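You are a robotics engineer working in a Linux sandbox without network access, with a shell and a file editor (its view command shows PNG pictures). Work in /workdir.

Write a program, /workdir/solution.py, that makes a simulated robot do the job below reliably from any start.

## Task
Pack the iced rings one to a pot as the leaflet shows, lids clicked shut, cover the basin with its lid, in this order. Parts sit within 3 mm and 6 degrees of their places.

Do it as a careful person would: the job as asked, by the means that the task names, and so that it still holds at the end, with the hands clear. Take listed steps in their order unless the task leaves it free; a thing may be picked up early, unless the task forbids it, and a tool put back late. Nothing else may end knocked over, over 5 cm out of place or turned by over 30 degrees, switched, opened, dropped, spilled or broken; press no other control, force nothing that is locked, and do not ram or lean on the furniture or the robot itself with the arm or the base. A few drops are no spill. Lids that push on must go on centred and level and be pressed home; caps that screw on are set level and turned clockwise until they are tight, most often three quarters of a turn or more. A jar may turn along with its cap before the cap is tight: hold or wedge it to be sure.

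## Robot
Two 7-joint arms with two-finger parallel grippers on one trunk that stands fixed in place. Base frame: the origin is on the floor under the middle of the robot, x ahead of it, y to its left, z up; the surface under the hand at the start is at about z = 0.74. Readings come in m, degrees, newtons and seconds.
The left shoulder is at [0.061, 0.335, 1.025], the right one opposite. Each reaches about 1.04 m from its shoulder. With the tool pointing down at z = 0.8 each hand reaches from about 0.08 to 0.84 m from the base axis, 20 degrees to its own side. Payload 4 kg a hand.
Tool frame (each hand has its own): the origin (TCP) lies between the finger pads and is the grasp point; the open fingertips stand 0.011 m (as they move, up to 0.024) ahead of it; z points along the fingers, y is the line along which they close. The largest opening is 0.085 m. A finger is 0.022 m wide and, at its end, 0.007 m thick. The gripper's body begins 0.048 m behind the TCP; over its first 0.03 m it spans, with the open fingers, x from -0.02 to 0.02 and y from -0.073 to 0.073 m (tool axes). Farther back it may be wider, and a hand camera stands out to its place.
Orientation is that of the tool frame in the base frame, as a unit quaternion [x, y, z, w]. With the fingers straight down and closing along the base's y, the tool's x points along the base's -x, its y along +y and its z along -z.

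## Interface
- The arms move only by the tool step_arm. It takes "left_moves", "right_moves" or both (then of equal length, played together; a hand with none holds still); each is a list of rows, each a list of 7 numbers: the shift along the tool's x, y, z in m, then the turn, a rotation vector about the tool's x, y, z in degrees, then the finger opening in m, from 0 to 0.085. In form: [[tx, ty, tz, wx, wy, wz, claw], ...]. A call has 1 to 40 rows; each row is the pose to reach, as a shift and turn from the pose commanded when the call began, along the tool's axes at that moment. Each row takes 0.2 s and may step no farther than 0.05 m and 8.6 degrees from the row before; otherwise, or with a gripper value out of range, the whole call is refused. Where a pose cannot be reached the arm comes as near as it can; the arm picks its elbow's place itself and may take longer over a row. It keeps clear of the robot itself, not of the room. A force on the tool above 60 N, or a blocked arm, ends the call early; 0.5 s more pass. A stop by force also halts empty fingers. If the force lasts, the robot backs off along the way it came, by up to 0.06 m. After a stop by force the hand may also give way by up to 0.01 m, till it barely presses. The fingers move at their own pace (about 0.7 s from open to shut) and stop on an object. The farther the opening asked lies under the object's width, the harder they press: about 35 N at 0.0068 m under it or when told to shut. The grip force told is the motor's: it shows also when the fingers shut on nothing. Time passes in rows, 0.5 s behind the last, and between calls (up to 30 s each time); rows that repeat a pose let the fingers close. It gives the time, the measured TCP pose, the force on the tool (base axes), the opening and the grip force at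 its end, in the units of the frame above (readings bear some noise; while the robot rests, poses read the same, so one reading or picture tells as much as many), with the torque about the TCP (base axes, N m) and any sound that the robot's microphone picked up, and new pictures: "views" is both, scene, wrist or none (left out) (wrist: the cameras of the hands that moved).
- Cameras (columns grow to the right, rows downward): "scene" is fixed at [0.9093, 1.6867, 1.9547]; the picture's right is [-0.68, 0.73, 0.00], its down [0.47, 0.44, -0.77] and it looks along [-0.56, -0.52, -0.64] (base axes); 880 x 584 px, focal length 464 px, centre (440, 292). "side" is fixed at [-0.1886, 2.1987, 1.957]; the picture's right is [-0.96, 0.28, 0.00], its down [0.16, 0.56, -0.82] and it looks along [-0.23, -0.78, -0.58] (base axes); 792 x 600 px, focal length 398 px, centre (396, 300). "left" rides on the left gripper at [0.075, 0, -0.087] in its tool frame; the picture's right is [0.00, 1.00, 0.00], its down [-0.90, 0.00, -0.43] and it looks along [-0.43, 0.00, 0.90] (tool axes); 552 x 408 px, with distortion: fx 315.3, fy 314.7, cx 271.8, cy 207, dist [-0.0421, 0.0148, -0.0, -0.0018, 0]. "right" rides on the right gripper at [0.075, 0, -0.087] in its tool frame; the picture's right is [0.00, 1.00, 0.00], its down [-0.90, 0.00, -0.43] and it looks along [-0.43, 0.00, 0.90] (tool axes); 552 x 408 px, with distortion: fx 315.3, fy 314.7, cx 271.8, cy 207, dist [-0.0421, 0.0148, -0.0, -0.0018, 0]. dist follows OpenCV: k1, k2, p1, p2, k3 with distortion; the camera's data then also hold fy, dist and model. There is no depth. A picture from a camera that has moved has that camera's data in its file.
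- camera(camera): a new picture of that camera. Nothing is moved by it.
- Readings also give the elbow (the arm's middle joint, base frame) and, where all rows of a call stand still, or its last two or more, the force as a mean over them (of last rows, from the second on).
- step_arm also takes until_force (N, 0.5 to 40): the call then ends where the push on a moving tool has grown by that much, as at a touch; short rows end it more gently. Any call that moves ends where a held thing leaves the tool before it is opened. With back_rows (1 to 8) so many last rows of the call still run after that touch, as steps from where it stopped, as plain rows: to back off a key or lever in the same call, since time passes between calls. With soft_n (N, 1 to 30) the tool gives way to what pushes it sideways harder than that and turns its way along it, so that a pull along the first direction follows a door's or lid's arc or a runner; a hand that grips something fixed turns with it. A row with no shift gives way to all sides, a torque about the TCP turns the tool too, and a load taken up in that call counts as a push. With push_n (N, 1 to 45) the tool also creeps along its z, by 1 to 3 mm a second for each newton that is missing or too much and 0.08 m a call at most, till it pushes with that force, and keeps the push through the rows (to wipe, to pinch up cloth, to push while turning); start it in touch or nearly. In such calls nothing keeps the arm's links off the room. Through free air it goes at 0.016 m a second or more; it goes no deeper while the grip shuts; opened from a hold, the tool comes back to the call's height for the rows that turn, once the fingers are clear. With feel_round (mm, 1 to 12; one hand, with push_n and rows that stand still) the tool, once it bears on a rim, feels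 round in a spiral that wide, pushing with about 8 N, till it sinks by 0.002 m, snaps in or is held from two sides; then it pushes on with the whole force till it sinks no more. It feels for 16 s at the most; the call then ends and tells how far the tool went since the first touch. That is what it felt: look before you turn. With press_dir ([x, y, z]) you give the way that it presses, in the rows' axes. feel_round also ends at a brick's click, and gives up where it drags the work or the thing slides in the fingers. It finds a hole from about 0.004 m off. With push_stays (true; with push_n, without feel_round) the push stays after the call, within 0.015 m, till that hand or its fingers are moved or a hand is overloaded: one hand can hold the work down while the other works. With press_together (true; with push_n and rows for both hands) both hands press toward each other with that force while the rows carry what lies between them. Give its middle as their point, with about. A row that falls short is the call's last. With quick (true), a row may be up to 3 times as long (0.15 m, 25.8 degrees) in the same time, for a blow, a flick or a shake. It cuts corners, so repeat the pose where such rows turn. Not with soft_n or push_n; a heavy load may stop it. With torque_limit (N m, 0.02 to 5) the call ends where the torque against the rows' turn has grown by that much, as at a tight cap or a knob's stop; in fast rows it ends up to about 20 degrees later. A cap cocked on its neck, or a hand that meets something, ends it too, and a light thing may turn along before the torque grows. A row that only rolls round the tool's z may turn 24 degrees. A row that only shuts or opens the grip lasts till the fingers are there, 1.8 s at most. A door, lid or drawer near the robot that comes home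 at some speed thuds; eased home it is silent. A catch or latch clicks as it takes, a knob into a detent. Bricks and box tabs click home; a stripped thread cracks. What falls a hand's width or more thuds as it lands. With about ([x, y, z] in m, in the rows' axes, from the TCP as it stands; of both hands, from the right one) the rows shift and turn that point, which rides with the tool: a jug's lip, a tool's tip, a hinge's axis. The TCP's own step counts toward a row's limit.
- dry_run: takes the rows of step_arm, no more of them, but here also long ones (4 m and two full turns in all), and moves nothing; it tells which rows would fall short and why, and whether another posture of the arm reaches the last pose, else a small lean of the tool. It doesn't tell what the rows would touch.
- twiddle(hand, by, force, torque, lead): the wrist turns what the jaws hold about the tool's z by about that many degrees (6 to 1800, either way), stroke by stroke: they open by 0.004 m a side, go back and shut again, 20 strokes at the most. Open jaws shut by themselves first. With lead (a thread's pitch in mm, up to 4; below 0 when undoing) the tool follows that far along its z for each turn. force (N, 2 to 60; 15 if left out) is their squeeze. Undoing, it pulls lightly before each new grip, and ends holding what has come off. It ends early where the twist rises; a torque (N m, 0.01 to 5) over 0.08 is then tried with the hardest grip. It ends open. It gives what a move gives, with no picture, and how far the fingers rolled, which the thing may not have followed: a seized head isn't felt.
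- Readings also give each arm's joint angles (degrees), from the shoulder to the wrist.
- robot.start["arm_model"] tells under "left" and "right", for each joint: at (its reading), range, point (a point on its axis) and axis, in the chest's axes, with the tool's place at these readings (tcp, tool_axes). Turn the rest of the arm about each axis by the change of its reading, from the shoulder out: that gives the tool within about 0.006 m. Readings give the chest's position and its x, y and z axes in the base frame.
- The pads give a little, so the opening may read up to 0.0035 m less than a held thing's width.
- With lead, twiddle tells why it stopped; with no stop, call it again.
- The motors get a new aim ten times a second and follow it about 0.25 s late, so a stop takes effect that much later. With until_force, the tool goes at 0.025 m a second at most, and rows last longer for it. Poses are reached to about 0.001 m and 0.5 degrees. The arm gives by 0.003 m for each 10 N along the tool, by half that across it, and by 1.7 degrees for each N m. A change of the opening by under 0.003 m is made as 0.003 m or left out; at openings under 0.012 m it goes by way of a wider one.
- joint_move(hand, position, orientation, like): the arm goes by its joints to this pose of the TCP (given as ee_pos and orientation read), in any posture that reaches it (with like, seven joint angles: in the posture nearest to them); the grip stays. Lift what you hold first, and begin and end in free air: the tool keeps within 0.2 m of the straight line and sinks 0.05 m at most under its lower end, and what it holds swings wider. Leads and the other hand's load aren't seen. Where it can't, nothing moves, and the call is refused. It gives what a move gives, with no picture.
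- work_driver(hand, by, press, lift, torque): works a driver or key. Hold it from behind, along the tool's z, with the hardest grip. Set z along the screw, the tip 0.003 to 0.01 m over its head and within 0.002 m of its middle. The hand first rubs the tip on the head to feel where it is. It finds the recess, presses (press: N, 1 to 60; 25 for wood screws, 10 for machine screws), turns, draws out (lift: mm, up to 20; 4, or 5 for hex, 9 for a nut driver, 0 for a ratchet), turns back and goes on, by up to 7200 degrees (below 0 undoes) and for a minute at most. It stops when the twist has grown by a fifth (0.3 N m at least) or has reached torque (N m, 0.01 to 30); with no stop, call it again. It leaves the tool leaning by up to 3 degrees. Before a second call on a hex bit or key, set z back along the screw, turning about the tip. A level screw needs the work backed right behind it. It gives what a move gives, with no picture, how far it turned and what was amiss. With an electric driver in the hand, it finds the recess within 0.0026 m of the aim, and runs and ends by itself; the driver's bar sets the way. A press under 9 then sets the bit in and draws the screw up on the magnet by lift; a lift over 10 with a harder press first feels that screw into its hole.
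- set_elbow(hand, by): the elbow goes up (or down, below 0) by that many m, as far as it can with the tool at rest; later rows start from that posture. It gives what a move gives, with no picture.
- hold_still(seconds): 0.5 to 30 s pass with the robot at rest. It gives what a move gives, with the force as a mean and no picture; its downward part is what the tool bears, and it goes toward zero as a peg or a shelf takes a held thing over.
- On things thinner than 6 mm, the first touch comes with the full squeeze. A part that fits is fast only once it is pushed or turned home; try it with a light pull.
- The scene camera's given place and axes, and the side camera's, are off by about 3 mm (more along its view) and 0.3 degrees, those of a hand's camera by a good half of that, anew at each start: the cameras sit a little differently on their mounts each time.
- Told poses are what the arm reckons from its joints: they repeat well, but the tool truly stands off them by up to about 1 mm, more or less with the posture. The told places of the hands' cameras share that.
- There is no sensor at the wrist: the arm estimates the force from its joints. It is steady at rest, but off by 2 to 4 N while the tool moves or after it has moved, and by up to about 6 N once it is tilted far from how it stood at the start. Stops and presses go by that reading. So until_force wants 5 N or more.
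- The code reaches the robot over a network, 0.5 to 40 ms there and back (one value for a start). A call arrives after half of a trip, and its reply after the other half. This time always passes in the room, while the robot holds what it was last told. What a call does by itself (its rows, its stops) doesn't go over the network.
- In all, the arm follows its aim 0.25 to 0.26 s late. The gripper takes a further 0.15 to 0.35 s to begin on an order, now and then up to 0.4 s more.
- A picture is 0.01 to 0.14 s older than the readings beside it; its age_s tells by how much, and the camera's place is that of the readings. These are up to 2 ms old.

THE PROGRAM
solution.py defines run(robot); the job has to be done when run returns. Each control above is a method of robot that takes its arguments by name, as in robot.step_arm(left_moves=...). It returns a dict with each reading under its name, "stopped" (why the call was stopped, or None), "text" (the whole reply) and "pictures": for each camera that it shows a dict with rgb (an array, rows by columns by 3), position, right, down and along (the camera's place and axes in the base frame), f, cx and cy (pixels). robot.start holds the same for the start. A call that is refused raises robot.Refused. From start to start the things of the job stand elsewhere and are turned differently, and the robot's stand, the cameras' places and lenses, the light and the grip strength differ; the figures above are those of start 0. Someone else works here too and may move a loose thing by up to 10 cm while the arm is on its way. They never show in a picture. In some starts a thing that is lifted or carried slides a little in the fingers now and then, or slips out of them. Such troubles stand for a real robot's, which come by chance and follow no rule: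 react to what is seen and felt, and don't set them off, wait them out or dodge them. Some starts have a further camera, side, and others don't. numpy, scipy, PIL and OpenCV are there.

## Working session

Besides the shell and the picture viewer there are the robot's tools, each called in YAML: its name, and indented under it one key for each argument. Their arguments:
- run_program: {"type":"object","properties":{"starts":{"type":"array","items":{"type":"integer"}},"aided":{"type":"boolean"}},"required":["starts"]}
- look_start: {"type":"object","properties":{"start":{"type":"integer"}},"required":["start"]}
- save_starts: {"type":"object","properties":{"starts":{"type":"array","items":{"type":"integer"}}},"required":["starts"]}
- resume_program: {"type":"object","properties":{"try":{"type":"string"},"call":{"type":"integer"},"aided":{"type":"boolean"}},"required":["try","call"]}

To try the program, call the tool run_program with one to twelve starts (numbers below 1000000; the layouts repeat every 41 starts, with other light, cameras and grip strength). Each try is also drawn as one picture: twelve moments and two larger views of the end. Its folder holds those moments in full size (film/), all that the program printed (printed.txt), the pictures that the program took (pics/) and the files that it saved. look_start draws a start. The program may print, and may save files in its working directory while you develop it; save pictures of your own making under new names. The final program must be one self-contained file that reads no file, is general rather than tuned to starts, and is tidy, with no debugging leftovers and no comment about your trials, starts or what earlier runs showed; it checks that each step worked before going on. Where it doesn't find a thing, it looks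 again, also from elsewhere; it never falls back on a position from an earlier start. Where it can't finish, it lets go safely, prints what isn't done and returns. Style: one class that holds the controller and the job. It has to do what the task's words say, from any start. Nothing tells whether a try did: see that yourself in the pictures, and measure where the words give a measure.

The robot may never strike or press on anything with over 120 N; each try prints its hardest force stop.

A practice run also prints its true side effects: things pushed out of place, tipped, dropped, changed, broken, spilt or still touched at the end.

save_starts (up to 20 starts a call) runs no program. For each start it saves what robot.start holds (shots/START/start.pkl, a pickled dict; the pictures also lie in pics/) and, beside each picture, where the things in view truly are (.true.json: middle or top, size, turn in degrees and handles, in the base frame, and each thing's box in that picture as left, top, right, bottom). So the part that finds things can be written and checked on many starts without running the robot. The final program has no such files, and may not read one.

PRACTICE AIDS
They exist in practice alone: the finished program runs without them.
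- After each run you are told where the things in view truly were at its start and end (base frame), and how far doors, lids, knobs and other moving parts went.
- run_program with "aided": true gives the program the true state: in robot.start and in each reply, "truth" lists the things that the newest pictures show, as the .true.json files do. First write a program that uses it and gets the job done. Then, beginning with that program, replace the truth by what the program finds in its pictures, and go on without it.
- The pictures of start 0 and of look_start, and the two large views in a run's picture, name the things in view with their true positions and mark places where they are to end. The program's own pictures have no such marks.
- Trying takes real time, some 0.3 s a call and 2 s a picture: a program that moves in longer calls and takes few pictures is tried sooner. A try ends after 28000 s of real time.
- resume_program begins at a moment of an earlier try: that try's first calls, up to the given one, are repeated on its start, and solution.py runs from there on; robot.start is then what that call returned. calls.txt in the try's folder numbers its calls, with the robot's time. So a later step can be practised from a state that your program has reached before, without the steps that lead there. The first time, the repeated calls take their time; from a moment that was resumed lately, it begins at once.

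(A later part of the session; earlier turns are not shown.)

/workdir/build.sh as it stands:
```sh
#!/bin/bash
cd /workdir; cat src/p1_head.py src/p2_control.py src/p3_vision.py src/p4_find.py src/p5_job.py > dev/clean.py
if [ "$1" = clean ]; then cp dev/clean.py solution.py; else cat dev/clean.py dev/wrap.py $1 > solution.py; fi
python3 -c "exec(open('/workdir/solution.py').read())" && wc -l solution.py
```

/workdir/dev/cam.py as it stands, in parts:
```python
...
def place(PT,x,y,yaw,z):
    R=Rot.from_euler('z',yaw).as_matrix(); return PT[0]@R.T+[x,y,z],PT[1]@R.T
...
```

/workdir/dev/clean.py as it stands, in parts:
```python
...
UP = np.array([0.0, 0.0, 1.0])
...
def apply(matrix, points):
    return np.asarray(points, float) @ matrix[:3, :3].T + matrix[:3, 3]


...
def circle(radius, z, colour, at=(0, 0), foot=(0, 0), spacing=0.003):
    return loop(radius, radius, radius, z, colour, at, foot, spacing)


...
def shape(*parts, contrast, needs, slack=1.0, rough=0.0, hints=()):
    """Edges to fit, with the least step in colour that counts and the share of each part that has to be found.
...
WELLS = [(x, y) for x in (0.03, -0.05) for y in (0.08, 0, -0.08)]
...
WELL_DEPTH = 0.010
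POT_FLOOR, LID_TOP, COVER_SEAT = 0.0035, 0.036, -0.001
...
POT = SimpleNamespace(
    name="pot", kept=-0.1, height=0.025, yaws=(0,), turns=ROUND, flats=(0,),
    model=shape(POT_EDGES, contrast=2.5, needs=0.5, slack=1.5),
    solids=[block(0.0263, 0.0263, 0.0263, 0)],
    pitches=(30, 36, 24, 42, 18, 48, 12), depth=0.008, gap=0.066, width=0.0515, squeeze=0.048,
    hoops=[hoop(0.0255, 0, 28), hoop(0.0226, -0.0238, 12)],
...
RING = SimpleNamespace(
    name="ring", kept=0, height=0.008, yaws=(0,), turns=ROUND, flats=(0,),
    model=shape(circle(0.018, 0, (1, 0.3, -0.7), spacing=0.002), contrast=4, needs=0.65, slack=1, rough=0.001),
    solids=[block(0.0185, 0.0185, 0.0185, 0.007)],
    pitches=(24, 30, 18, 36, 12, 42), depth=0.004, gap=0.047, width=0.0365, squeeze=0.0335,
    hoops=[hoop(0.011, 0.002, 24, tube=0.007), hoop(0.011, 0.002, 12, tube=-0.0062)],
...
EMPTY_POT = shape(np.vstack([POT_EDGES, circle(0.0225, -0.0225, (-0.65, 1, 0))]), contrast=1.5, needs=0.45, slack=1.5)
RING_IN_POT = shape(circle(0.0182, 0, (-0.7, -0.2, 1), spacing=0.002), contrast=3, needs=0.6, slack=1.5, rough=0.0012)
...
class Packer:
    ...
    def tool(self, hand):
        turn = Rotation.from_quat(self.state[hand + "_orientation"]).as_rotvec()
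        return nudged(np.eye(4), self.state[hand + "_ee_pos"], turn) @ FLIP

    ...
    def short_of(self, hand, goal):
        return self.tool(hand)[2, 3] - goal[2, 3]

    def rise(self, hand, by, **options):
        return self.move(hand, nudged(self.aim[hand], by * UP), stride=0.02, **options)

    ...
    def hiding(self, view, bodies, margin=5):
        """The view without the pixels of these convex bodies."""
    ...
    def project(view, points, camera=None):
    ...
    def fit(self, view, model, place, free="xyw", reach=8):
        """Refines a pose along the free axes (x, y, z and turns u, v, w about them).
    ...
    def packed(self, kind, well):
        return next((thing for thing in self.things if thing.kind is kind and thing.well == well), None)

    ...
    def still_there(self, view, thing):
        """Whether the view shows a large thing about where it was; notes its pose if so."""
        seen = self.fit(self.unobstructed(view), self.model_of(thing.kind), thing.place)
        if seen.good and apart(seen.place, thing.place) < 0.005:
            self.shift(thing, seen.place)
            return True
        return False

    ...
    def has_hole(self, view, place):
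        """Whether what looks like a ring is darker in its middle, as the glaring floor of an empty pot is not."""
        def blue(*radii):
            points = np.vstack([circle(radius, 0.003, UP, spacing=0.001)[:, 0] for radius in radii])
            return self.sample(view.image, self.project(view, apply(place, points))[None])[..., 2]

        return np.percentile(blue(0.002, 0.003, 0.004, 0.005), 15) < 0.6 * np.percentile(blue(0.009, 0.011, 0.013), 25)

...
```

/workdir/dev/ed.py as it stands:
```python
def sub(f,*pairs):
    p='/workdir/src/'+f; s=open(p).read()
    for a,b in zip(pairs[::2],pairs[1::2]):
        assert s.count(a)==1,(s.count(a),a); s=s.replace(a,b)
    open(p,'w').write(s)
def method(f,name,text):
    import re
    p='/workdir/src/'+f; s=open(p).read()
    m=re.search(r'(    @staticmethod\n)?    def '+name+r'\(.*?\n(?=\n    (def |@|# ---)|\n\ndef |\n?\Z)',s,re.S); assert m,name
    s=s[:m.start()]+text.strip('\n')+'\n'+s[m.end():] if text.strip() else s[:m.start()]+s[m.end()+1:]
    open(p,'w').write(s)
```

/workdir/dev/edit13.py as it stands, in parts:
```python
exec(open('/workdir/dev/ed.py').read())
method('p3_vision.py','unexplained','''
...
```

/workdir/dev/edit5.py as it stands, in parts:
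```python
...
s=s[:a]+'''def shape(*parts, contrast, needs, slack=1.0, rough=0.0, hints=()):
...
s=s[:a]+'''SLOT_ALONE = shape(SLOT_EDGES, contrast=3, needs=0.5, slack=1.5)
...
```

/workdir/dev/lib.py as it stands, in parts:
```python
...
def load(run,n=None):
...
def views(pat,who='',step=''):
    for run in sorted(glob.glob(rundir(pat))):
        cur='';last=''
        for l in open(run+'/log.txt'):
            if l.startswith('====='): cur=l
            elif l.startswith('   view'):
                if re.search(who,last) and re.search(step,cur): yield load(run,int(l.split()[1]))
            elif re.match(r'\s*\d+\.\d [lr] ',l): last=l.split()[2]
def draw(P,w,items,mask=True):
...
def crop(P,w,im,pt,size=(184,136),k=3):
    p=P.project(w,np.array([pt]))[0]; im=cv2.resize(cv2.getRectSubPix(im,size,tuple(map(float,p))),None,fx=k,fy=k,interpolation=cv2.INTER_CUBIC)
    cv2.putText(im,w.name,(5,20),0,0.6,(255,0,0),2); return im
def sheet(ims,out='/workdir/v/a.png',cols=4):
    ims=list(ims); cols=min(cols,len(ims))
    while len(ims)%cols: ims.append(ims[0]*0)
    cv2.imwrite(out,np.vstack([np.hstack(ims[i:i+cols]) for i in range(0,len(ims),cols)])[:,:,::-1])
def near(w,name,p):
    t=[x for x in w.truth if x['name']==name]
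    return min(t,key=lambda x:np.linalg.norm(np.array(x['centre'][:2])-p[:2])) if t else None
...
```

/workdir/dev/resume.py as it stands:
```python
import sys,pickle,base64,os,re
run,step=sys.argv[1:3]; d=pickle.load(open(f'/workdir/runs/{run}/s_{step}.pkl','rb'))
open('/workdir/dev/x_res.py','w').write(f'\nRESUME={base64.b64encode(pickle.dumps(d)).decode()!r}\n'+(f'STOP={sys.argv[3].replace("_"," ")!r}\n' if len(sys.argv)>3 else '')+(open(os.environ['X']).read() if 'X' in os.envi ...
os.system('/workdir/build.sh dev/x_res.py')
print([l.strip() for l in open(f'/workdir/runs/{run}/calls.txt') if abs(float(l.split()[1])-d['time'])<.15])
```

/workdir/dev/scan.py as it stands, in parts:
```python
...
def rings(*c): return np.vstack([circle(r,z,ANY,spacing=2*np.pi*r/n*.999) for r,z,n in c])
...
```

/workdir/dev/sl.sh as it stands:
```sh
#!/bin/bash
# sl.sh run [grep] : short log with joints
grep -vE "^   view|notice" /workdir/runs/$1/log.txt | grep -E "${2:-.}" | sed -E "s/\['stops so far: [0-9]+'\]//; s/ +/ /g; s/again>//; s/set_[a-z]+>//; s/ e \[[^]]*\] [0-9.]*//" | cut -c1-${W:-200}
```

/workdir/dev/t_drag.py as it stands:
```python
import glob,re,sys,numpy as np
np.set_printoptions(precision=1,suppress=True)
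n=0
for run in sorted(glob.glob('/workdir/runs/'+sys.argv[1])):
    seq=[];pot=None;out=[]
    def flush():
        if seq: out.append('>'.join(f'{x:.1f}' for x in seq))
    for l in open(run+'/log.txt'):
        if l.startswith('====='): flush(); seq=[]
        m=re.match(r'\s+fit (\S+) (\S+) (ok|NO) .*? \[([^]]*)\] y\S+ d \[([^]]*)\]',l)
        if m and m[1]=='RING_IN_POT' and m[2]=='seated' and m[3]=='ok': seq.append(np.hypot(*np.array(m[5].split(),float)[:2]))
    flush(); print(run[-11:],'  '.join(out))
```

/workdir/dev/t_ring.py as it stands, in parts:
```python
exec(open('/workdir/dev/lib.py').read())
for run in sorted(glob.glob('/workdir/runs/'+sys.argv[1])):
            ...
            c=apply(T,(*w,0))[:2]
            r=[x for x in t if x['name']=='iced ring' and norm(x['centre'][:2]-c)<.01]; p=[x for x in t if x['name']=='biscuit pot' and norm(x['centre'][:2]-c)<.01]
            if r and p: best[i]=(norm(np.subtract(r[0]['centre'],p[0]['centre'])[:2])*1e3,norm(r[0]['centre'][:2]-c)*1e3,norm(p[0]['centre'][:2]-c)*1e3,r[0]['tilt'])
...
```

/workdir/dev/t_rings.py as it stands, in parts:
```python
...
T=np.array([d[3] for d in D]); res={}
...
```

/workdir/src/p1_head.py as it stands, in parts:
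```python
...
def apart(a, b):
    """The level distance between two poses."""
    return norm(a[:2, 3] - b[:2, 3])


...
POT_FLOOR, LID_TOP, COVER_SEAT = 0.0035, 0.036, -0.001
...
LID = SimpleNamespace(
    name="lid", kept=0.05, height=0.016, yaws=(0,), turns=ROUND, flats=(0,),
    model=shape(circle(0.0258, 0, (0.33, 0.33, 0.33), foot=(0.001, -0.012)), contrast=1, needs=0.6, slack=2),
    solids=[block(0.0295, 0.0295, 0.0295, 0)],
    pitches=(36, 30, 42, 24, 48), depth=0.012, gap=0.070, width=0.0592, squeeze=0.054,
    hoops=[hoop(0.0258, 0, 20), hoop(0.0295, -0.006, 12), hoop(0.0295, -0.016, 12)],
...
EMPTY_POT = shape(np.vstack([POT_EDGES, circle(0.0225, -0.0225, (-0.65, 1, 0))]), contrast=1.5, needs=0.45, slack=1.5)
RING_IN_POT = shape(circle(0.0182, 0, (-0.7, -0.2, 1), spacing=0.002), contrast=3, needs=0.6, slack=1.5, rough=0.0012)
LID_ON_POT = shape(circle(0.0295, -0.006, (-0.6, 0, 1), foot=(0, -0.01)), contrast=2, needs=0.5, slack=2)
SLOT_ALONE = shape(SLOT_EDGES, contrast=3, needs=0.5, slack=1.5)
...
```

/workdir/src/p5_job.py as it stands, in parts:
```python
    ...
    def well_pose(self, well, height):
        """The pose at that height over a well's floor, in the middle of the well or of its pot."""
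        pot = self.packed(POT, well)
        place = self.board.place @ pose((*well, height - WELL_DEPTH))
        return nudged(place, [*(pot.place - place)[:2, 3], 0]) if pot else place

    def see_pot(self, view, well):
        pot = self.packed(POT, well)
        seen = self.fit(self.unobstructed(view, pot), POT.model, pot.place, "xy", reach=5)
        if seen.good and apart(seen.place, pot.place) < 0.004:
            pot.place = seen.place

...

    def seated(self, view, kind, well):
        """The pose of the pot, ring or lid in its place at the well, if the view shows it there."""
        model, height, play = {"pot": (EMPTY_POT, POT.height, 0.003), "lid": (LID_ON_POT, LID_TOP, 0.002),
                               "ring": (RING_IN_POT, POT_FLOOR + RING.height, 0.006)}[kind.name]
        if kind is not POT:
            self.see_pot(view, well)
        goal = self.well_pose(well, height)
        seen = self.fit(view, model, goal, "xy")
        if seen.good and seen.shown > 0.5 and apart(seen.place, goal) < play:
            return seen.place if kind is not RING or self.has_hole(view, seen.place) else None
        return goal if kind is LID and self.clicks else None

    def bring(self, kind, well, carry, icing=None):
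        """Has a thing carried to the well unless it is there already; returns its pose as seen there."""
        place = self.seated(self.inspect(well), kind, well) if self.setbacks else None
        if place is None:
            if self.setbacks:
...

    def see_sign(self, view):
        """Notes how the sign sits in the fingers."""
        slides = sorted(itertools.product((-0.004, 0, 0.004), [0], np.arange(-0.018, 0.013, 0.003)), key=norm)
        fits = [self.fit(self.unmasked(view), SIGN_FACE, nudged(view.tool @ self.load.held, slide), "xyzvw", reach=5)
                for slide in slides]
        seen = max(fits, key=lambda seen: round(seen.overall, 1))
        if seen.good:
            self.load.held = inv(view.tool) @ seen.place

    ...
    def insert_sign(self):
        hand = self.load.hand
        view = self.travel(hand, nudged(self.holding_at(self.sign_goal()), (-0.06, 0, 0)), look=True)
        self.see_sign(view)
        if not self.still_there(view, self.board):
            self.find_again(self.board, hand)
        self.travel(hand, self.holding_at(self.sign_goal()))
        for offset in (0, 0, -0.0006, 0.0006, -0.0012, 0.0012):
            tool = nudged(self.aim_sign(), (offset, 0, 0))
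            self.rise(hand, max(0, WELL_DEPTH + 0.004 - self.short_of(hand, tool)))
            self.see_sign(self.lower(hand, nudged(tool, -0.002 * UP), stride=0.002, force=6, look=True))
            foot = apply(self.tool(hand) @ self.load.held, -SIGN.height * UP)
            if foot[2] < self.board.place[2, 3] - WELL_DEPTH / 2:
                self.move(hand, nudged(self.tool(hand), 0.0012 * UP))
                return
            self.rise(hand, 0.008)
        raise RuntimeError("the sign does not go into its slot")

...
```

```bash
cd /workdir; python3 dev/t_drag.py '039*'; python3 dev/t_ring.py '039*' | head -8; cat > /tmp/v.py <<'EOF'
exec(open('/workdir/dev/lib.py').read())
rows=[]
for P,w in views('039*',who='carry>inspect|carry>centre',step='shut'):
    well=WELLS[int(w.step[-1])-1]; P.still_there(w,P.board); P.see_pot(w,well); g=P.well_pose(well,POT_FLOOR+RING.height); s=P.fit(w,RING_IN_POT,g,'xy')
    tr=near(w,'iced ring',g[:3,3]); tp=near(w,'biscuit pot',g[:3,3]); e=norm((s.place-g)[:2,3]-np.subtract(tr['centre'],tp['centre'])[:2])*1e3
    ray=g[:3,3]-w.camera[:3,3]; ray=np.degrees(ray[:2]/norm(ray)).round()
    im=crop(P,w,draw(P,w,[(RING_IN_POT,s.place)],mask=False),g[:3,3],size=(130,120),k=3); cv2.putText(im,f'{e:.1f} {ray}',(5,45),0,.6,(255,0,0),2)
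    rows.append((e,im))
rows.sort(key=lambda r:-r[0]); print(np.round([r[0] for r in rows],1))
sheet([r[1] for r in rows[:8]],cols=4)
EOF
python3 /tmp/v.py
```

```text
39_start101 0.4  2.3>1.2>1.4>0.5  2.9>0.5  3.0>2.0>0.7  2.8>1.4>1.3>0.7  1.7>0.4  2.4>3.6>3.6  3.2  0.5  0.1  1.0  0.9
39_start102 1.2  0.4  0.3  0.9  0.8  2.7>1.5>0.5  0.6  0.9  0.9  1.0  0.2  0.5
39_start104 3.4>2.1>1.4>1.1  2.8>1.2  0.4  0.4  1.0  3.5>2.7>0.7  0.4  1.3  0.7  1.3  1.3  0.6
39_start107 3.0>2.1>1.1  2.3>1.2  3.0>1.5>0.8  2.5>1.4>1.5>1.1  2.8>1.3>0.6  0.4  0.7  0.7  0.5  0.6  0.9  0.5
39_start108 0.6  2.8>2.7>1.0  1.3>0.5  3.0>0.8  0.4  0.5  1.0  0.6  0.9  0.6  0.6>0.6  0.4
39_start109 2.0>1.4>0.6  0.2  2.4>1.2  1.1  1.9>0.3  0.6  0.8  3.3>2.4>2.2>3.9>1.6>1.4  0.7  1.0  0.4  1.2
39_start110 3.2>1.3>1.5>0.7  1.3>0.7  1.3>0.7  0.6  0.5  1.7>1.0  1.0  0.7  1.1  0.8  1.1  0.5
39_start111 0.7  1.2  0.5  3.0>1.4>1.4>0.5  0.7  0.6  0.6  1.0  0.4  0.8  1.1  0.7
39_start101 3.2/3.6/1.0  4.0/4.0/0.0  0.0/1.0/1.0  1.0/1.0/1.4  1.0/1.0/0.0  1.4/2.2/1.0
39_start102 1.4/1.4/0.0  1.4/1.0/1.0  1.0/1.0/0.0  1.0/2.0/1.0  2.2/2.2/0.0  1.4/1.0/1.0
39_start104 0.0/1.0/1.0  0.0/1.4/1.4  0.0/1.0/1.0  1.4/1.4/0.0  1.4/1.0/1.0  0.0/0.0/0.0
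39_start107 1.0/1.4/1.0  1.0/0.0/1.0  1.0/0.0/1.0  1.4/1.0/1.0  1.0/1.0/0.0  0.0/1.4/1.4
39_start108 1.0/1.2/0.4  0.0/1.2/1.2  1.0/1.5/1.7  0.0/0.6/0.6  1.0/1.2/1.1  1.0/0.9/0.3
39_start109 1.0/2.0/1.0  1.4/1.4/0.0  2.0/2.0/0.0  1.4/1.0/1.0  0.0/1.0/1.0  2.0/2.0/0.0
39_start110 1.0/1.4/0.6  1.0/0.1/1.1  1.4/2.0/1.9  1.0/0.8/0.4  1.0/0.5/1.0  0.0/0.6/0.6
39_start111 1.0/0.8/1.6  1.0/0.5/0.5  1.0/1.7/0.8  1.0/0.6/1.3  2.0/2.4/1.0  1.0/0.4/1.2
[7.4 7.2 7.  6.6 6.5 6.4 4.6 4.3 4.2 4.2 3.1 1.4 1.  1.  1.  1.  1.  1.  0.9 0.9 0.8 0.8 0.8 0.8 0.8 0.7 0.7 0.7 0.7 0.7 0.7 0.7 0.7 0.7 0.7 0.6 0.6 0.6 0.6 0.6 0.6 0.6
 0.6 0.5 0.5 0.5 0.5 0.5 0.4 0.4 0.4 0.4 0.3 0.3 0.3 0.2 0.2 0.2 0.2 0.2 0.1]
```

View /workdir/v/a.png

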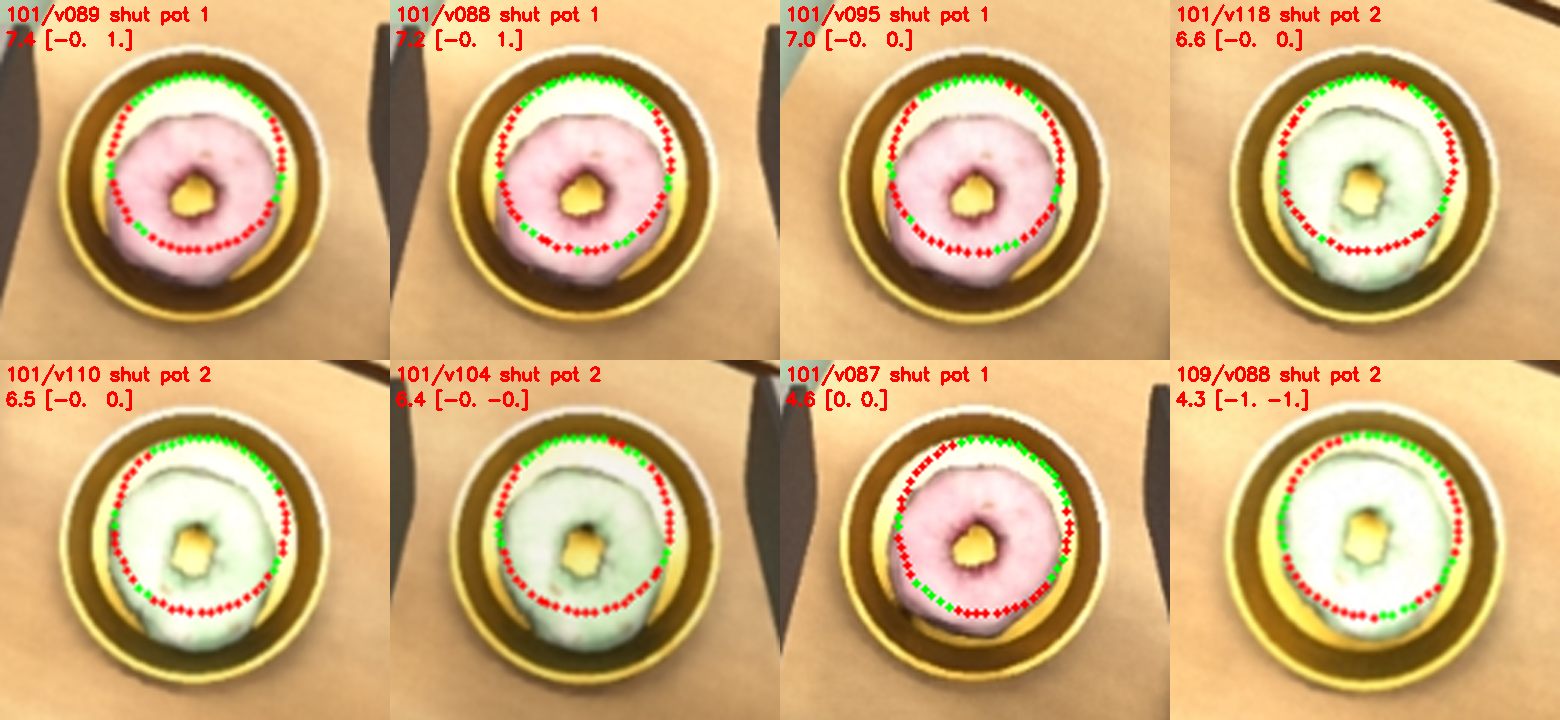

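```bash
cd /workdir && sed -i "s/'038\*')/'038*','039*')/" dev/mk_rings.py && python3 dev/mk_rings.py && cat > /tmp/m.py <<'EOF'
M={'old':M['old']}
OUT=circle(0.0182,0,(-0.7,-0.2,1),spacing=0.002)
def mk(r,z,mix,sp,outer=True): return shape(*([OUT] if outer else []),circle(r,z,mix,spacing=sp),contrast=3,needs=.6,slack=1.5,rough=.0012)
A=(0.7,0.2,-1)
for r,z in ((.0045,0),(.0045,-.002)):
    M[f'hole{z}']=lambda P,w,g,m=mk(r,z,A,.001,False):P.fit(w,m,g,'xy').place
for sp in (.001,.0005):
    M[f'both{sp}']=lambda P,w,g,m=mk(.0045,0,A,sp):P.fit(w,m,g,'xy').place
M['h>o3']=lambda P,w,g,m=mk(.0045,0,A,.001,False):P.fit(w,RING_IN_POT,P.fit(w,m,g,'xy').place,'xy',reach=3).place
def masked(P,w,g):
    f=w.free.copy(); cv2.polylines(f,[P.project(w,apply(g,circle(.0225,-.008,UP)[:,0])).round().astype(np.int32)],True,0,3)
    return SimpleNamespace(**{**vars(w),'free':f})
M['mask']=lambda P,w,g:P.fit(masked(P,w,g),RING_IN_POT,g,'xy').place
M['maskboth']=lambda P,w,g,m=mk(.0045,0,A,.001):P.fit(masked(P,w,g),m,g,'xy').place
EOF
cat >> dev/t_rings.py <<'EOF'
for key in ('left','038','039'):
    sel=np.array([(d[5]=='left') if key=='left' else (d[5]=='right' and (('039_' in d[0])==(key=='039'))) for d in D])&np.isfinite(T[:,0]); print(key,sel.sum())
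    for nm,E in res.items():
        e=(E-T)[sel]*1e3; n=norm(e,axis=1); print(f'   {nm:10} mean {e.mean(0).round(2)} sd {e.std(0).round(2)} p90 {np.percentile(n,90):.2f} >1.5: {(n>1.5).sum()} >2: {(n>2).sum()} max {n.max():.1f}')
EOF
python3 dev/t_rings.py /tmp/m.py
```

```text
610 498
old      mean [ 0.27 -0.08] sd [0.99 1.25] p90 1.45 >1.5: 48 >2: 38 max 7.6
hole0    mean [-0.22 -0.13] sd [0.77 0.64] p90 1.57 >1.5: 62 >2: 11 max 4.8
hole-0.002 mean [-0.28 -0.05] sd [0.73 0.64] p90 1.50 >1.5: 51 >2: 10 max 5.1
both0.001 mean [ 0.07 -0.03] sd [0.67 0.59] p90 1.17 >1.5: 15 >2: 5 max 6.1
both0.0005 mean [ 0.   -0.06] sd [0.67 0.56] p90 1.14 >1.5: 15 >2: 3 max 5.8
h>o3     mean [ 0.07 -0.01] sd [0.58 0.69] p90 1.25 >1.5: 30 >2: 14 max 3.2
mask     mean [ 0.21 -0.08] sd [0.6  0.68] p90 1.33 >1.5: 32 >2: 10 max 4.8
maskboth mean [ 0.07 -0.07] sd [0.56 0.55] p90 1.17 >1.5: 13 >2: 0 max 1.9
left 355
   old        mean [ 0.06 -0.07] sd [0.51 0.51] p90 1.08 >1.5: 3 >2: 0 max 1.7
   hole0      mean [-0.14 -0.13] sd [0.73 0.67] p90 1.55 >1.5: 41 >2: 8 max 2.2
   hole-0.002 mean [-0.3  -0.06] sd [0.67 0.67] p90 1.51 >1.5: 37 >2: 7 max 2.3
   both0.001  mean [ 0.03 -0.09] sd [0.51 0.52] p90 1.10 >1.5: 1 >2: 0 max 1.6
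   both0.0005 mean [ 0.  -0.1] sd [0.55 0.54] p90 1.12 >1.5: 8 >2: 0 max 1.8
   h>o3       mean [ 0.06 -0.07] sd [0.51 0.51] p90 1.08 >1.5: 2 >2: 0 max 1.6
   mask       mean [ 0.22 -0.11] sd [0.53 0.52] p90 1.15 >1.5: 7 >2: 0 max 1.7
   maskboth   mean [ 0.12 -0.12] sd [0.53 0.53] p90 1.14 >1.5: 6 >2: 0 max 1.6
038 82
   old        mean [ 0.65 -0.46] sd [0.88 2.72] p90 6.12 >1.5: 34 >2: 27 max 7.6
   hole0      mean [-0.51 -0.26] sd [0.95 0.54] p90 1.69 >1.5: 15 >2: 3 max 4.8
   hole-0.002 mean [-0.14 -0.06] sd [0.97 0.51] p90 1.45 >1.5: 8 >2: 3 max 5.1
   both0.001  mean [0.18 0.14] sd [0.59 0.83] p90 1.60 >1.5: 11 >2: 2 max 2.6
   both0.0005 mean [-0.01  0.05] sd [0.59 0.63] p90 1.32 >1.5: 4 >2: 1 max 2.2
   h>o3       mean [0.31 0.28] sd [0.7  1.19] p90 2.18 >1.5: 22 >2: 13 max 3.2
   mask       mean [ 0.31 -0.02] sd [0.71 1.18] p90 1.93 >1.5: 21 >2: 8 max 4.8
   maskboth   mean [0.01 0.05] sd [0.6  0.66] p90 1.32 >1.5: 3 >2: 0 max 1.9
039 61
   old        mean [0.97 0.34] sd [2.11 0.95] p90 4.62 >1.5: 11 >2: 11 max 7.4
   hole0      mean [-0.33  0.01] sd [0.65 0.61] p90 1.44 >1.5: 6 >2: 0 max 1.8
   hole-0.002 mean [-0.36 -0.  ] sd [0.65 0.61] p90 1.45 >1.5: 6 >2: 0 max 1.8
   both0.001  mean [0.12 0.07] sd [1.27 0.5 ] p90 1.15 >1.5: 3 >2: 3 max 6.1
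   both0.0005 mean [0.03 0.05] sd [1.19 0.5 ] p90 1.13 >1.5: 3 >2: 2 max 5.8
   h>o3       mean [-0.18 -0.01] sd [0.67 0.53] p90 1.43 >1.5: 6 >2: 1 max 2.1
   mask       mean [-0.01  0.01] sd [0.73 0.55] p90 1.36 >1.5: 4 >2: 2 max 2.8
   maskboth   mean [-0.13 -0.  ] sd [0.64 0.47] p90 1.05 >1.5: 4 >2: 0 max 1.8
```

```bash
cd /workdir && cat > /tmp/v.py <<'EOF'
exec(open('/workdir/dev/lib.py').read())
OUT=circle(0.0182,0,(-0.7,-0.2,1),spacing=0.002); H=circle(.0045,0,(0.7,0.2,-1),spacing=.001)
HINT=shape(OUT,hints=[H],contrast=3,needs=.6,slack=1.5,rough=.0012); PART=shape(OUT,H,contrast=3,needs=.6,slack=1.5,rough=.0012); HO=shape(H,contrast=3,needs=.6,slack=1.5,rough=.0012)
def masked(P,w,g):
    f=w.free.copy(); cv2.polylines(f,[P.project(w,apply(g,circle(.0225,-.008,UP)[:,0])).round().astype(np.int32)],True,0,3)
    return SimpleNamespace(**{**vars(w),'free':f})
E=[]
for P,w in views('03[89]*',who='line_up>lower',step='fill'):
    if not P.load: continue
    g=w.tool@P.load.held; well=WELLS[int(w.step[-1])-1]; tr=near(w,'iced ring',g[:3,3]); tp=near(w,'biscuit pot',g[:3,3]); off=P.packed(POT,well).place[:2,3]-tp['centre'][:2]
    E.append([(P.fit(w,m,g,'xy',reach=14).place[:2,3]-tr['centre'][:2]-off)*1e3 for m in (RING_IN_POT,HINT)]+[(g[:2,3]-tr['centre'][:2]-off)*1e3])
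E=np.array(E); print(len(E),E.mean(0).round(2),E.std(0).round(2),norm(E,axis=2).max(0).round(1))
D=pickle.load(open('/workdir/dev/rings.pkl','rb')); S=[]
for d in D:
    P,w=load(d[0],d[1]); m=masked(P,w,d[2]); s=P.fit(m,PART,d[2],'xy'); S.append((s.support,s.shown,P.fit(m,HINT,d[2],'xy').support,P.has_hole(w,s.place)))
S=np.array(S); print('ring',np.sort(S,axis=0)[:14].T.round(2))
S=[]
for pat in ('02[45]*','03[589]*'):
  for P,w in views(pat,who='bring>release|inspect|line_up>travel',step='set pot|fill'):
    well=WELLS[int(w.step[-1])-1]
    if w.step.startswith('fill') and ('release' in w.who or ('inspect' in w.who and not w.truth)): continue
    g=P.well_pose(well,POT_FLOOR+RING.height); tr=near(w,'iced ring',g[:3,3])
    if tr and norm(tr['centre'][:2]-g[:2,3])<.03: continue
    if not P.packed(POT,well):
        s=P.fit(w,EMPTY_POT,P.well_pose(well,POT.height),'xy')
        if not s.good or 'line_up' in w.who: continue
        g[:2,3]=s.place[:2,3]
    s=P.fit(masked(P,w,g),PART,g,'xy'); S.append((s.support if s.shown>.5 else 0,P.fit(w,RING_IN_POT,g,'xy').support))
S=np.array(S); print('empty',len(S),np.sort(S,axis=0)[-14:].T.round(2))
EOF
python3 /tmp/v.py
```

```text
84 [[-0.98  0.59]
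 [-0.08  0.05]
 [-0.08  0.04]] [[1.69 1.25]
 [0.62 0.65]
 [0.87 0.6 ]] [6.8 1.8 2.5]
ring [[0.3  0.33 0.41 0.43 0.44 0.45 0.46 0.5  0.5  0.54 0.54 0.55 0.56 0.57]
 [0.73 0.73 0.73 0.74 0.74 0.74 0.75 0.75 0.75 0.75 0.75 0.75 0.76 0.76]
 [0.3  0.33 0.41 0.43 0.44 0.45 0.46 0.5  0.5  0.54 0.54 0.55 0.56 0.57]
 [1.   1.   1.   1.   1.   1.   1.   1.   1.   1.   1.   1.   1.   1.  ]]
empty 510 [[0.18 0.18 0.18 0.18 0.18 0.18 0.18 0.21 0.21 0.21 0.21 0.21 0.25 0.25]
 [0.82 0.82 0.82 0.82 0.82 0.82 0.82 0.84 0.84 0.84 0.84 0.86 0.86 0.88]]
```

```bash
cd /workdir && cat > /tmp/v.py <<'EOF'
exec(open('/workdir/dev/lib.py').read())
OUT=circle(0.0182,0,(-0.7,-0.2,1),spacing=0.002); H=circle(.0045,0,(0.7,0.2,-1),spacing=.001)
PART=shape(H,hints=[OUT],contrast=3,needs=.6,slack=1.5,rough=.0012)
def masked(P,w,g,m=1):
    edge = apply(g, circle(0.0225, -RING.height, UP)[:, 0])
    return P.hiding(w, np.stack([edge, np.roll(edge, 1, 0)], 1), margin=m)
D=pickle.load(open('/workdir/dev/rings.pkl','rb')); S=[]
for d in D:
    P,w=load(d[0],d[1]); r=[]
    for m in (1,2):
        s=P.fit(masked(P,w,d[2],m),PART,d[2],'xy'); r+=[s.support,s.shown,norm((s.place-d[2])[:2,3]-d[3])*1e3]
    S.append(r)
S=np.array(S); print('ring',np.sort(S,axis=0)[:14,[0,1,3,4]].T.round(2),'\n',np.sort(np.nan_to_num(S[:,[2,5]]),axis=0)[-14:].T.round(1),np.sqrt(np.nanmean(S[:,[2,5]]**2,0)))
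S=[]
for pat in ('02[45]*','03[589]*'):
  for P,w in views(pat,who='bring>release|inspect|line_up>travel',step='set pot|fill'):
    well=WELLS[int(w.step[-1])-1]
    if w.step.startswith('fill') and ('release' in w.who or ('inspect' in w.who and not w.truth)): continue
    g=P.well_pose(well,POT_FLOOR+RING.height); tr=near(w,'iced ring',g[:3,3])
    if tr and norm(tr['centre'][:2]-g[:2,3])<.03: continue
    if not P.packed(POT,well):
        s=P.fit(w,EMPTY_POT,P.well_pose(well,POT.height),'xy')
        if not s.good or 'line_up' in w.who: continue
        g[:2,3]=s.place[:2,3]
    s=P.fit(masked(P,w,g),PART,g,'xy'); S.append((s.support if s.shown>.5 else 0,s.overall))
S=np.array(S); print('empty',len(S),np.sort(S,axis=0)[-14:].T.round(2))
S=[]
for P,w in views('03[89]*',who='line_up>lower',step='fill'):
    if P.load: S.append(P.fit(w,PART,w.tool@P.load.held,'xy',reach=14).support)
print('held',np.sort(S)[:14].round(2))
EOF
python3 /tmp/v.py
```

```text
ring [[0.57 0.61 0.61 0.64 0.64 0.64 0.64 0.64 0.64 0.64 0.64 0.64 0.68 0.68]
 [0.77 0.77 0.77 0.77 0.79 0.79 0.79 0.79 0.79 0.8  0.8  0.8  0.8  0.8 ]
 [0.54 0.61 0.61 0.61 0.64 0.64 0.64 0.64 0.64 0.64 0.68 0.68 0.68 0.68]
 [0.73 0.73 0.73 0.73 0.73 0.73 0.74 0.74 0.74 0.74 0.74 0.74 0.74 0.74]] 
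 [[1.4 1.4 1.5 1.5 1.5 1.5 1.6 1.6 1.6 1.6 1.7 1.9 1.9 2. ]
 [1.5 1.5 1.5 1.5 1.6 1.6 1.6 1.6 1.7 1.7 1.7 1.8 1.9 2. ]] [0.7783 0.795 ]
empty 510 [[0.18 0.18 0.18 0.18 0.18 0.18 0.21 0.21 0.21 0.21 0.21 0.25 0.25 0.36]
 [0.48 0.49 0.49 0.5  0.5  0.51 0.51 0.52 0.52 0.52 0.56 0.57 0.58 0.58]]
held [0.07 0.29 0.32 0.39 0.39 0.43 0.46 0.57 0.64 0.64 0.68 0.71 0.71 0.71]
```

```bash
cd /workdir && python3 - <<'EOF'
exec(open('/workdir/dev/ed.py').read())
sub('p1_head.py','''RING_IN_POT = shape(circle(0.0182, 0, (-0.7, -0.2, 1), spacing=0.002), contrast=3, needs=0.6, slack=1.5, rough=0.0012)
''','''RING_IN_POT = shape(circle(0.0045, 0, (0.7, 0.2, -1), spacing=0.001),
                    hints=[circle(0.0182, 0, (-0.7, -0.2, 1), spacing=0.002)],
                    contrast=3, needs=0.45, slack=1.5, rough=0.0012)
''')
method('p4_find.py','has_hole','')
method('p5_job.py','seated','''
    def seated(self, view, kind, well):
        """The pose of the pot, ring or lid in its place at the well, if the view shows it there."""
        model, height, play = {"pot": (EMPTY_POT, POT.height, 0.003), "lid": (LID_ON_POT, LID_TOP, 0.002),
                               "ring": (RING_IN_POT, POT_FLOOR + RING.height, 0.006)}[kind.name]
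        if kind is not POT:
            self.see_pot(view, well)
        if kind is RING:  # The pot's floor may glare as white as icing, so its edge is left out.
            edge = apply(self.well_pose(well, POT_FLOOR), circle(0.0225, 0, UP)[:, 0])
            view = self.hiding(view, np.stack([edge, np.roll(edge, 1, axis=0)], axis=1), margin=1)
        goal = self.well_pose(well, height)
        seen = self.fit(view, model, goal, "xy")
        if seen.good and seen.shown > 0.5 and apart(seen.place, goal) < play:
            return seen.place
        return goal if kind is LID and self.clicks else None
''')
EOF
./build.sh; grep -n has_hole src/*; sed -n '/def colour/,/def notice/p' src/p4_find.py; W=200 dev/sl.sh 039_start101 | awk '/===== set the sign/,/===== cover/' | grep -E "insert|see_sign|slotted"; for r in runs/039*; do W=200 dev/sl.sh ${r#runs/} | awk '/===== set the sign/,/===== cover/' | grep -E "see_sign" | awk '{printf "%s | ", $0}' | sed 's/see_sign//g'; echo; done
```

```text
1507 solution.py
    def colour(self, view, place):
        """The colour of a ring or a knob, from the pixels that are not overexposed."""
        points = np.vstack([circle(radius, 0.004, UP, spacing=0.002) for radius in np.arange(0.007, 0.0165, 0.001)])
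        pixels = self.sample(view.image, self.project(view, apply(place, points[:, 0]))[None])[0]
        peak = pixels.max(1)
        red, green, blue = np.log(pixels[peak <= max(245, np.percentile(peak, 15))] + 1).T
        magenta = np.median(red + blue - 2 * green)
        warmth = np.median(red - blue)
        if abs(warmth) > 0.7:
            return "plain" if warmth > 0 else "blue"
        return "pink" if magenta > 0.12 else "green" if magenta < -0.1 else "white"

    def notice(self, view, kind, near, radius):
1304.0 r insert_sign>travel n19 p [ 0.7375 -0.0555 0.8655] y0 pi52 F [-0.9, -3.1, 0.4] w 0.07 6.9 q [ 59 57 46 94 -142 5 97] ey -0.03 
 see_sign [ 0.0004 0.0001 -0.0005] [-0. 0.0036 0. ]
1307.3 r insert_sign>travel n8 p [ 0.7974 -0.0563 0.8669] y0 pi52 F [-0.3, -1.9, 3.7] w 0.07 6.7 q [ 47 57 34 82 -135 -2 97] ey -0.07 
1312.0 r insert_sign>aim_sign>lower n20 p [ 0.8031 -0.0566 0.8101] y0 pi52 F [-1.2, -1.7, 1.2] w 0.07 6.6 q [ 50 66 41 81 -137 4 92] ey -0.04 
 see_sign [-0.0005 0.0005 0.0001] [-0. -0.001 -0.001]
1313.9 r insert_sign>rise n3 p [ 0.8031 -0.0565 0.8102] y0 pi52 F [-1.0, -1.8, 1.0] w 0.07 6.2 q [ 50 66 41 81 -137 4 92] ey -0.04 
1318.4 r insert_sign>lower n20 p [ 0.798 -0.0563 0.7956] y-0 pi53 F [-1.1, -1.7, 4.2] w 0.07 6.5 q [ 52 68 44 82 -145 6 96] ey -0.03 
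 see_sign [ 0.0003 -0. 0.0001] [0. 0.0018 0.0025]
1321.1 r insert_sign n4 p [ 0.798 -0.0563 0.7957] y-0 pi53 F [-0.6, -1.4, 1.8] w 0.07 6.8 q [ 52 68 43 82 -145 6 96] ey -0.03 
 fit SIGN_FACE slotted ok sup 1.00 sh 1.00 [ 0.8038 -0.0557 0.807 ] y-0.0 d [0.3 0.6 0. ] err [-0.2 1.3] top 0.807 tilt 0
  [ 0.0004 0.0001 -0.0005] [-0. 0.0036 0. ] |   [-0.0005 0.0005 0.0001] [-0. -0.001 -0.001] |   [ 0.0003 -0. 0.0001] [0. 0.0018 0.0025] | 
  [ 0.0005 0.0001 -0.0003] [0. 0.0011 0.0029] |   [-0. -0.0005 0.0003] [-0. -0.0006 -0.0008] |   [ 0. 0.0003 -0.0006] [-0. -0.0012 -0.0006] | 
  [ 0.0002 0. -0.0003] [0. 0.0044 0.0012] |   [ 0.0001 -0.0001 -0.0004] [-0. -0.0005 -0.003 ] |   [-0.0002 0.0001 0.0004] [ 0. -0.0011 0.0032] | 
  [ 0.0005 0.0005 -0.0005] [-0. 0.003 0.0028] |   [-0.0004 0. 0. ] [-0. 0.0007 0.0006] |   [ 0.0006 -0.0003 0.0001] [0. 0.0002 0.0009] | 
  [ 0.0006 -0.0002 -0.0002] [ 0. 0.0066 -0.0033] |   [-0.0003 -0.0002 0.0001] [-0. -0.0018 0.0013] |   [ 0.0001 -0.0004 -0.0003] [-0. -0.0004 -0.0023] | 
  [-0. -0.0004 -0.0001] [-0. 0.002 0.001] |   [ 0.0005 -0.0001 0.0001] [-0. -0.0014 -0.0007] |   [-0.0001 0. -0. ] [ 0. 0.0003 -0.0003] | 
  [ 0.0002 0.0002 -0.0003] [-0. 0.0001 0.0002] |   [-0.0002 0.0002 0.0003] [-0. -0.0003 -0.0002] |   [0.0002 0.0001 0.0001] [-0. -0.0006 0.0001] | 
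  [ 0. -0.0001 -0.0005] [-0. 0.0057 0.0013] |   [ 0. -0.0002 0.0004] [-0. -0.0014 -0.0011] |   [-0.0001 0.0002 0. ] [0. 0.0002 0.0015] | 
```

```bash
cd /workdir && python3 dev/resume.py 038_start101 set_the_sign_up cover_the_basin
```

```text
1510 solution.py
['492 1374.7 s step_arm']
```

resume_program:
  try: "038_start101"
  call: 492
  aided: true

```text
start 101: the program ran to its end; ended at 1422 s after 17 calls; force stops 0; side effects: none; picture: runs/040_start101/film.png
truly, at the start (base frame, m): filling board middle [0.726, -0.058, 0.748], turned -90.0 degrees; biscuit pot middle [0.481, -0.286, 0.756], turned -92.0 degrees; iced ring middle [0.715, 0.297, 0.75], turned -87.0 degrees; biscuit pot middle [0.479, -0.372, 0.756], turned -92.0 degrees; iced ring middle [0.608, 0.351, 0.75], turned -37.0 degrees; biscuit pot middle [0.461, -0.472, 0.756], turned -42.0 degrees; iced ring middle [0.663, 0.294, 0.75], turned 13.0 degrees; biscuit pot middle [0.56, -0.288, 0.756], turned -92.0 degrees; iced ring middle [0.764, 0.359, 0.75], turned 63.0 degrees; biscuit pot middle [0.558, -0.374, 0.756], turned -92.0 degrees; iced ring middle [0.611, 0.291, 0.75], turned 113.0 degrees; biscuit pot middle [0.555, -0.46, 0.756], turned -92.0 degrees; iced ring middle [0.712, 0.357, 0.75], turned 163.0 degrees; flavour sign middle [0.779, -0.381, 0.774], turned -92.0 degrees; pot lid middle [0.639, -0.29, 0.752], turned -92.0 degrees; pot lid middle [0.637, -0.376, 0.752], turned -92.0 degrees
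truly, at the end (base frame, m): filling board middle [0.726, -0.058, 0.748], turned -90.0 degrees; biscuit pot middle [0.676, -0.058, 0.759], turned -111.0 degrees; iced ring middle [0.676, -0.058, 0.758], turned -73.0 degrees; biscuit pot middle [0.675, -0.138, 0.759], turned -101.0 degrees; iced ring middle [0.756, -0.055, 0.758], turned -83.0 degrees; biscuit pot middle [0.676, 0.023, 0.759], turned 22.0 degrees; iced ring middle [0.675, 0.023, 0.758], turned 34.0 degrees; biscuit pot middle [0.755, -0.137, 0.759], turned -81.0 degrees; iced ring middle [0.754, -0.14, 0.758], turned 4.0 degrees; biscuit pot middle [0.756, -0.057, 0.759], turned -72.0 degrees; iced ring middle [0.756, 0.026, 0.758], turned 119.0 degrees; biscuit pot middle [0.756, 0.023, 0.759], turned -51.0 degrees; iced ring middle [0.673, -0.137, 0.758], turned 69.0 degrees; flavour sign middle [0.804, -0.057, 0.777], turned -90.0 degrees; pot lid middle [0.675, -0.137, 0.775], turned -102.0 degrees; pot lid middle [0.756, 0.023, 0.775], turned -51.0 degrees
The job is done.
```

```bash
cd /workdir; W=200 dev/sl.sh 040_start101 | grep -E "insert|see_sign|slotted|!!!"
```

```text
1401.6 r insert_sign>travel n19 p [ 0.7366 -0.0556 0.8665] y-0 pi52 F [-1.3, -2.3, 2.8] w 0.07 6.8 q [ 59 56 45 94 -140 5 95] ey -0.03 
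 see_sign [ 0.0004 0.0001 -0.0075] [-0. 0.0027 0.0004]
1404.9 r insert_sign>travel n8 p [ 0.7968 -0.0567 0.8741] y-0 pi52 F [-1.0, -1.8, 0.7] w 0.07 6.3 q [ 46 56 32 82 -133 -4 97] ey -0.08 
1409.6 r insert_sign>aim_sign>lower n20 p [ 0.8025 -0.0562 0.8183] y-0 pi52 F [-1.1, -0.5, 6.8] w 0.07 6.9 q [ 50 65 41 81 -136 4 90] ey -0.04 
 see_sign [-0. -0. -0.0062] [ 0. 0.0042 -0.0004]
1411.9 r insert_sign>rise n4 p [ 0.8024 -0.0561 0.8213] y0 pi52 F [-0.4, -0.1, 2.5] w 0.07 7.0 q [ 50 64 40 81 -135 3 90] ey -0.04 
1416.2 r insert_sign>lower n19 p [ 0.7976 -0.0563 0.8083] y-0 pi52 F [-0.6, -2.1, 3.7] w 0.07 7.0 q [ 51 66 42 82 -145 5 98] ey -0.04 
 see_sign [-0.0002 0.0002 -0.0003] [ 0. -0. -0.0001]
1418.5 r insert_sign n4 p [ 0.7975 -0.0561 0.8084] y-0 pi52 F [-0.2, -1.4, 1.3] w 0.07 6.9 q [ 51 66 42 82 -145 5 98] ey -0.04 
 fit SIGN_FACE slotted ok sup 1.00 sh 1.00 [ 0.8036 -0.0559 0.807 ] y-0.1 d [-0.3 0.5 0. ] err [-0.4 1.1] top 0.807 tilt 0
```

```bash
cd /workdir && python3 - <<'EOF'
exec(open('/workdir/dev/ed.py').read())
sub('p5_job.py','self.rise(hand, max(0, WELL_DEPTH + 0.004 - self.short_of(hand, tool)))','self.rise(hand, max(0, WELL_DEPTH + 0.004 - (self.aim[hand] - tool)[2, 3]))')
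EOF
cp -r src bak/b29; ./build.sh
```

```text
1507 solution.py
```

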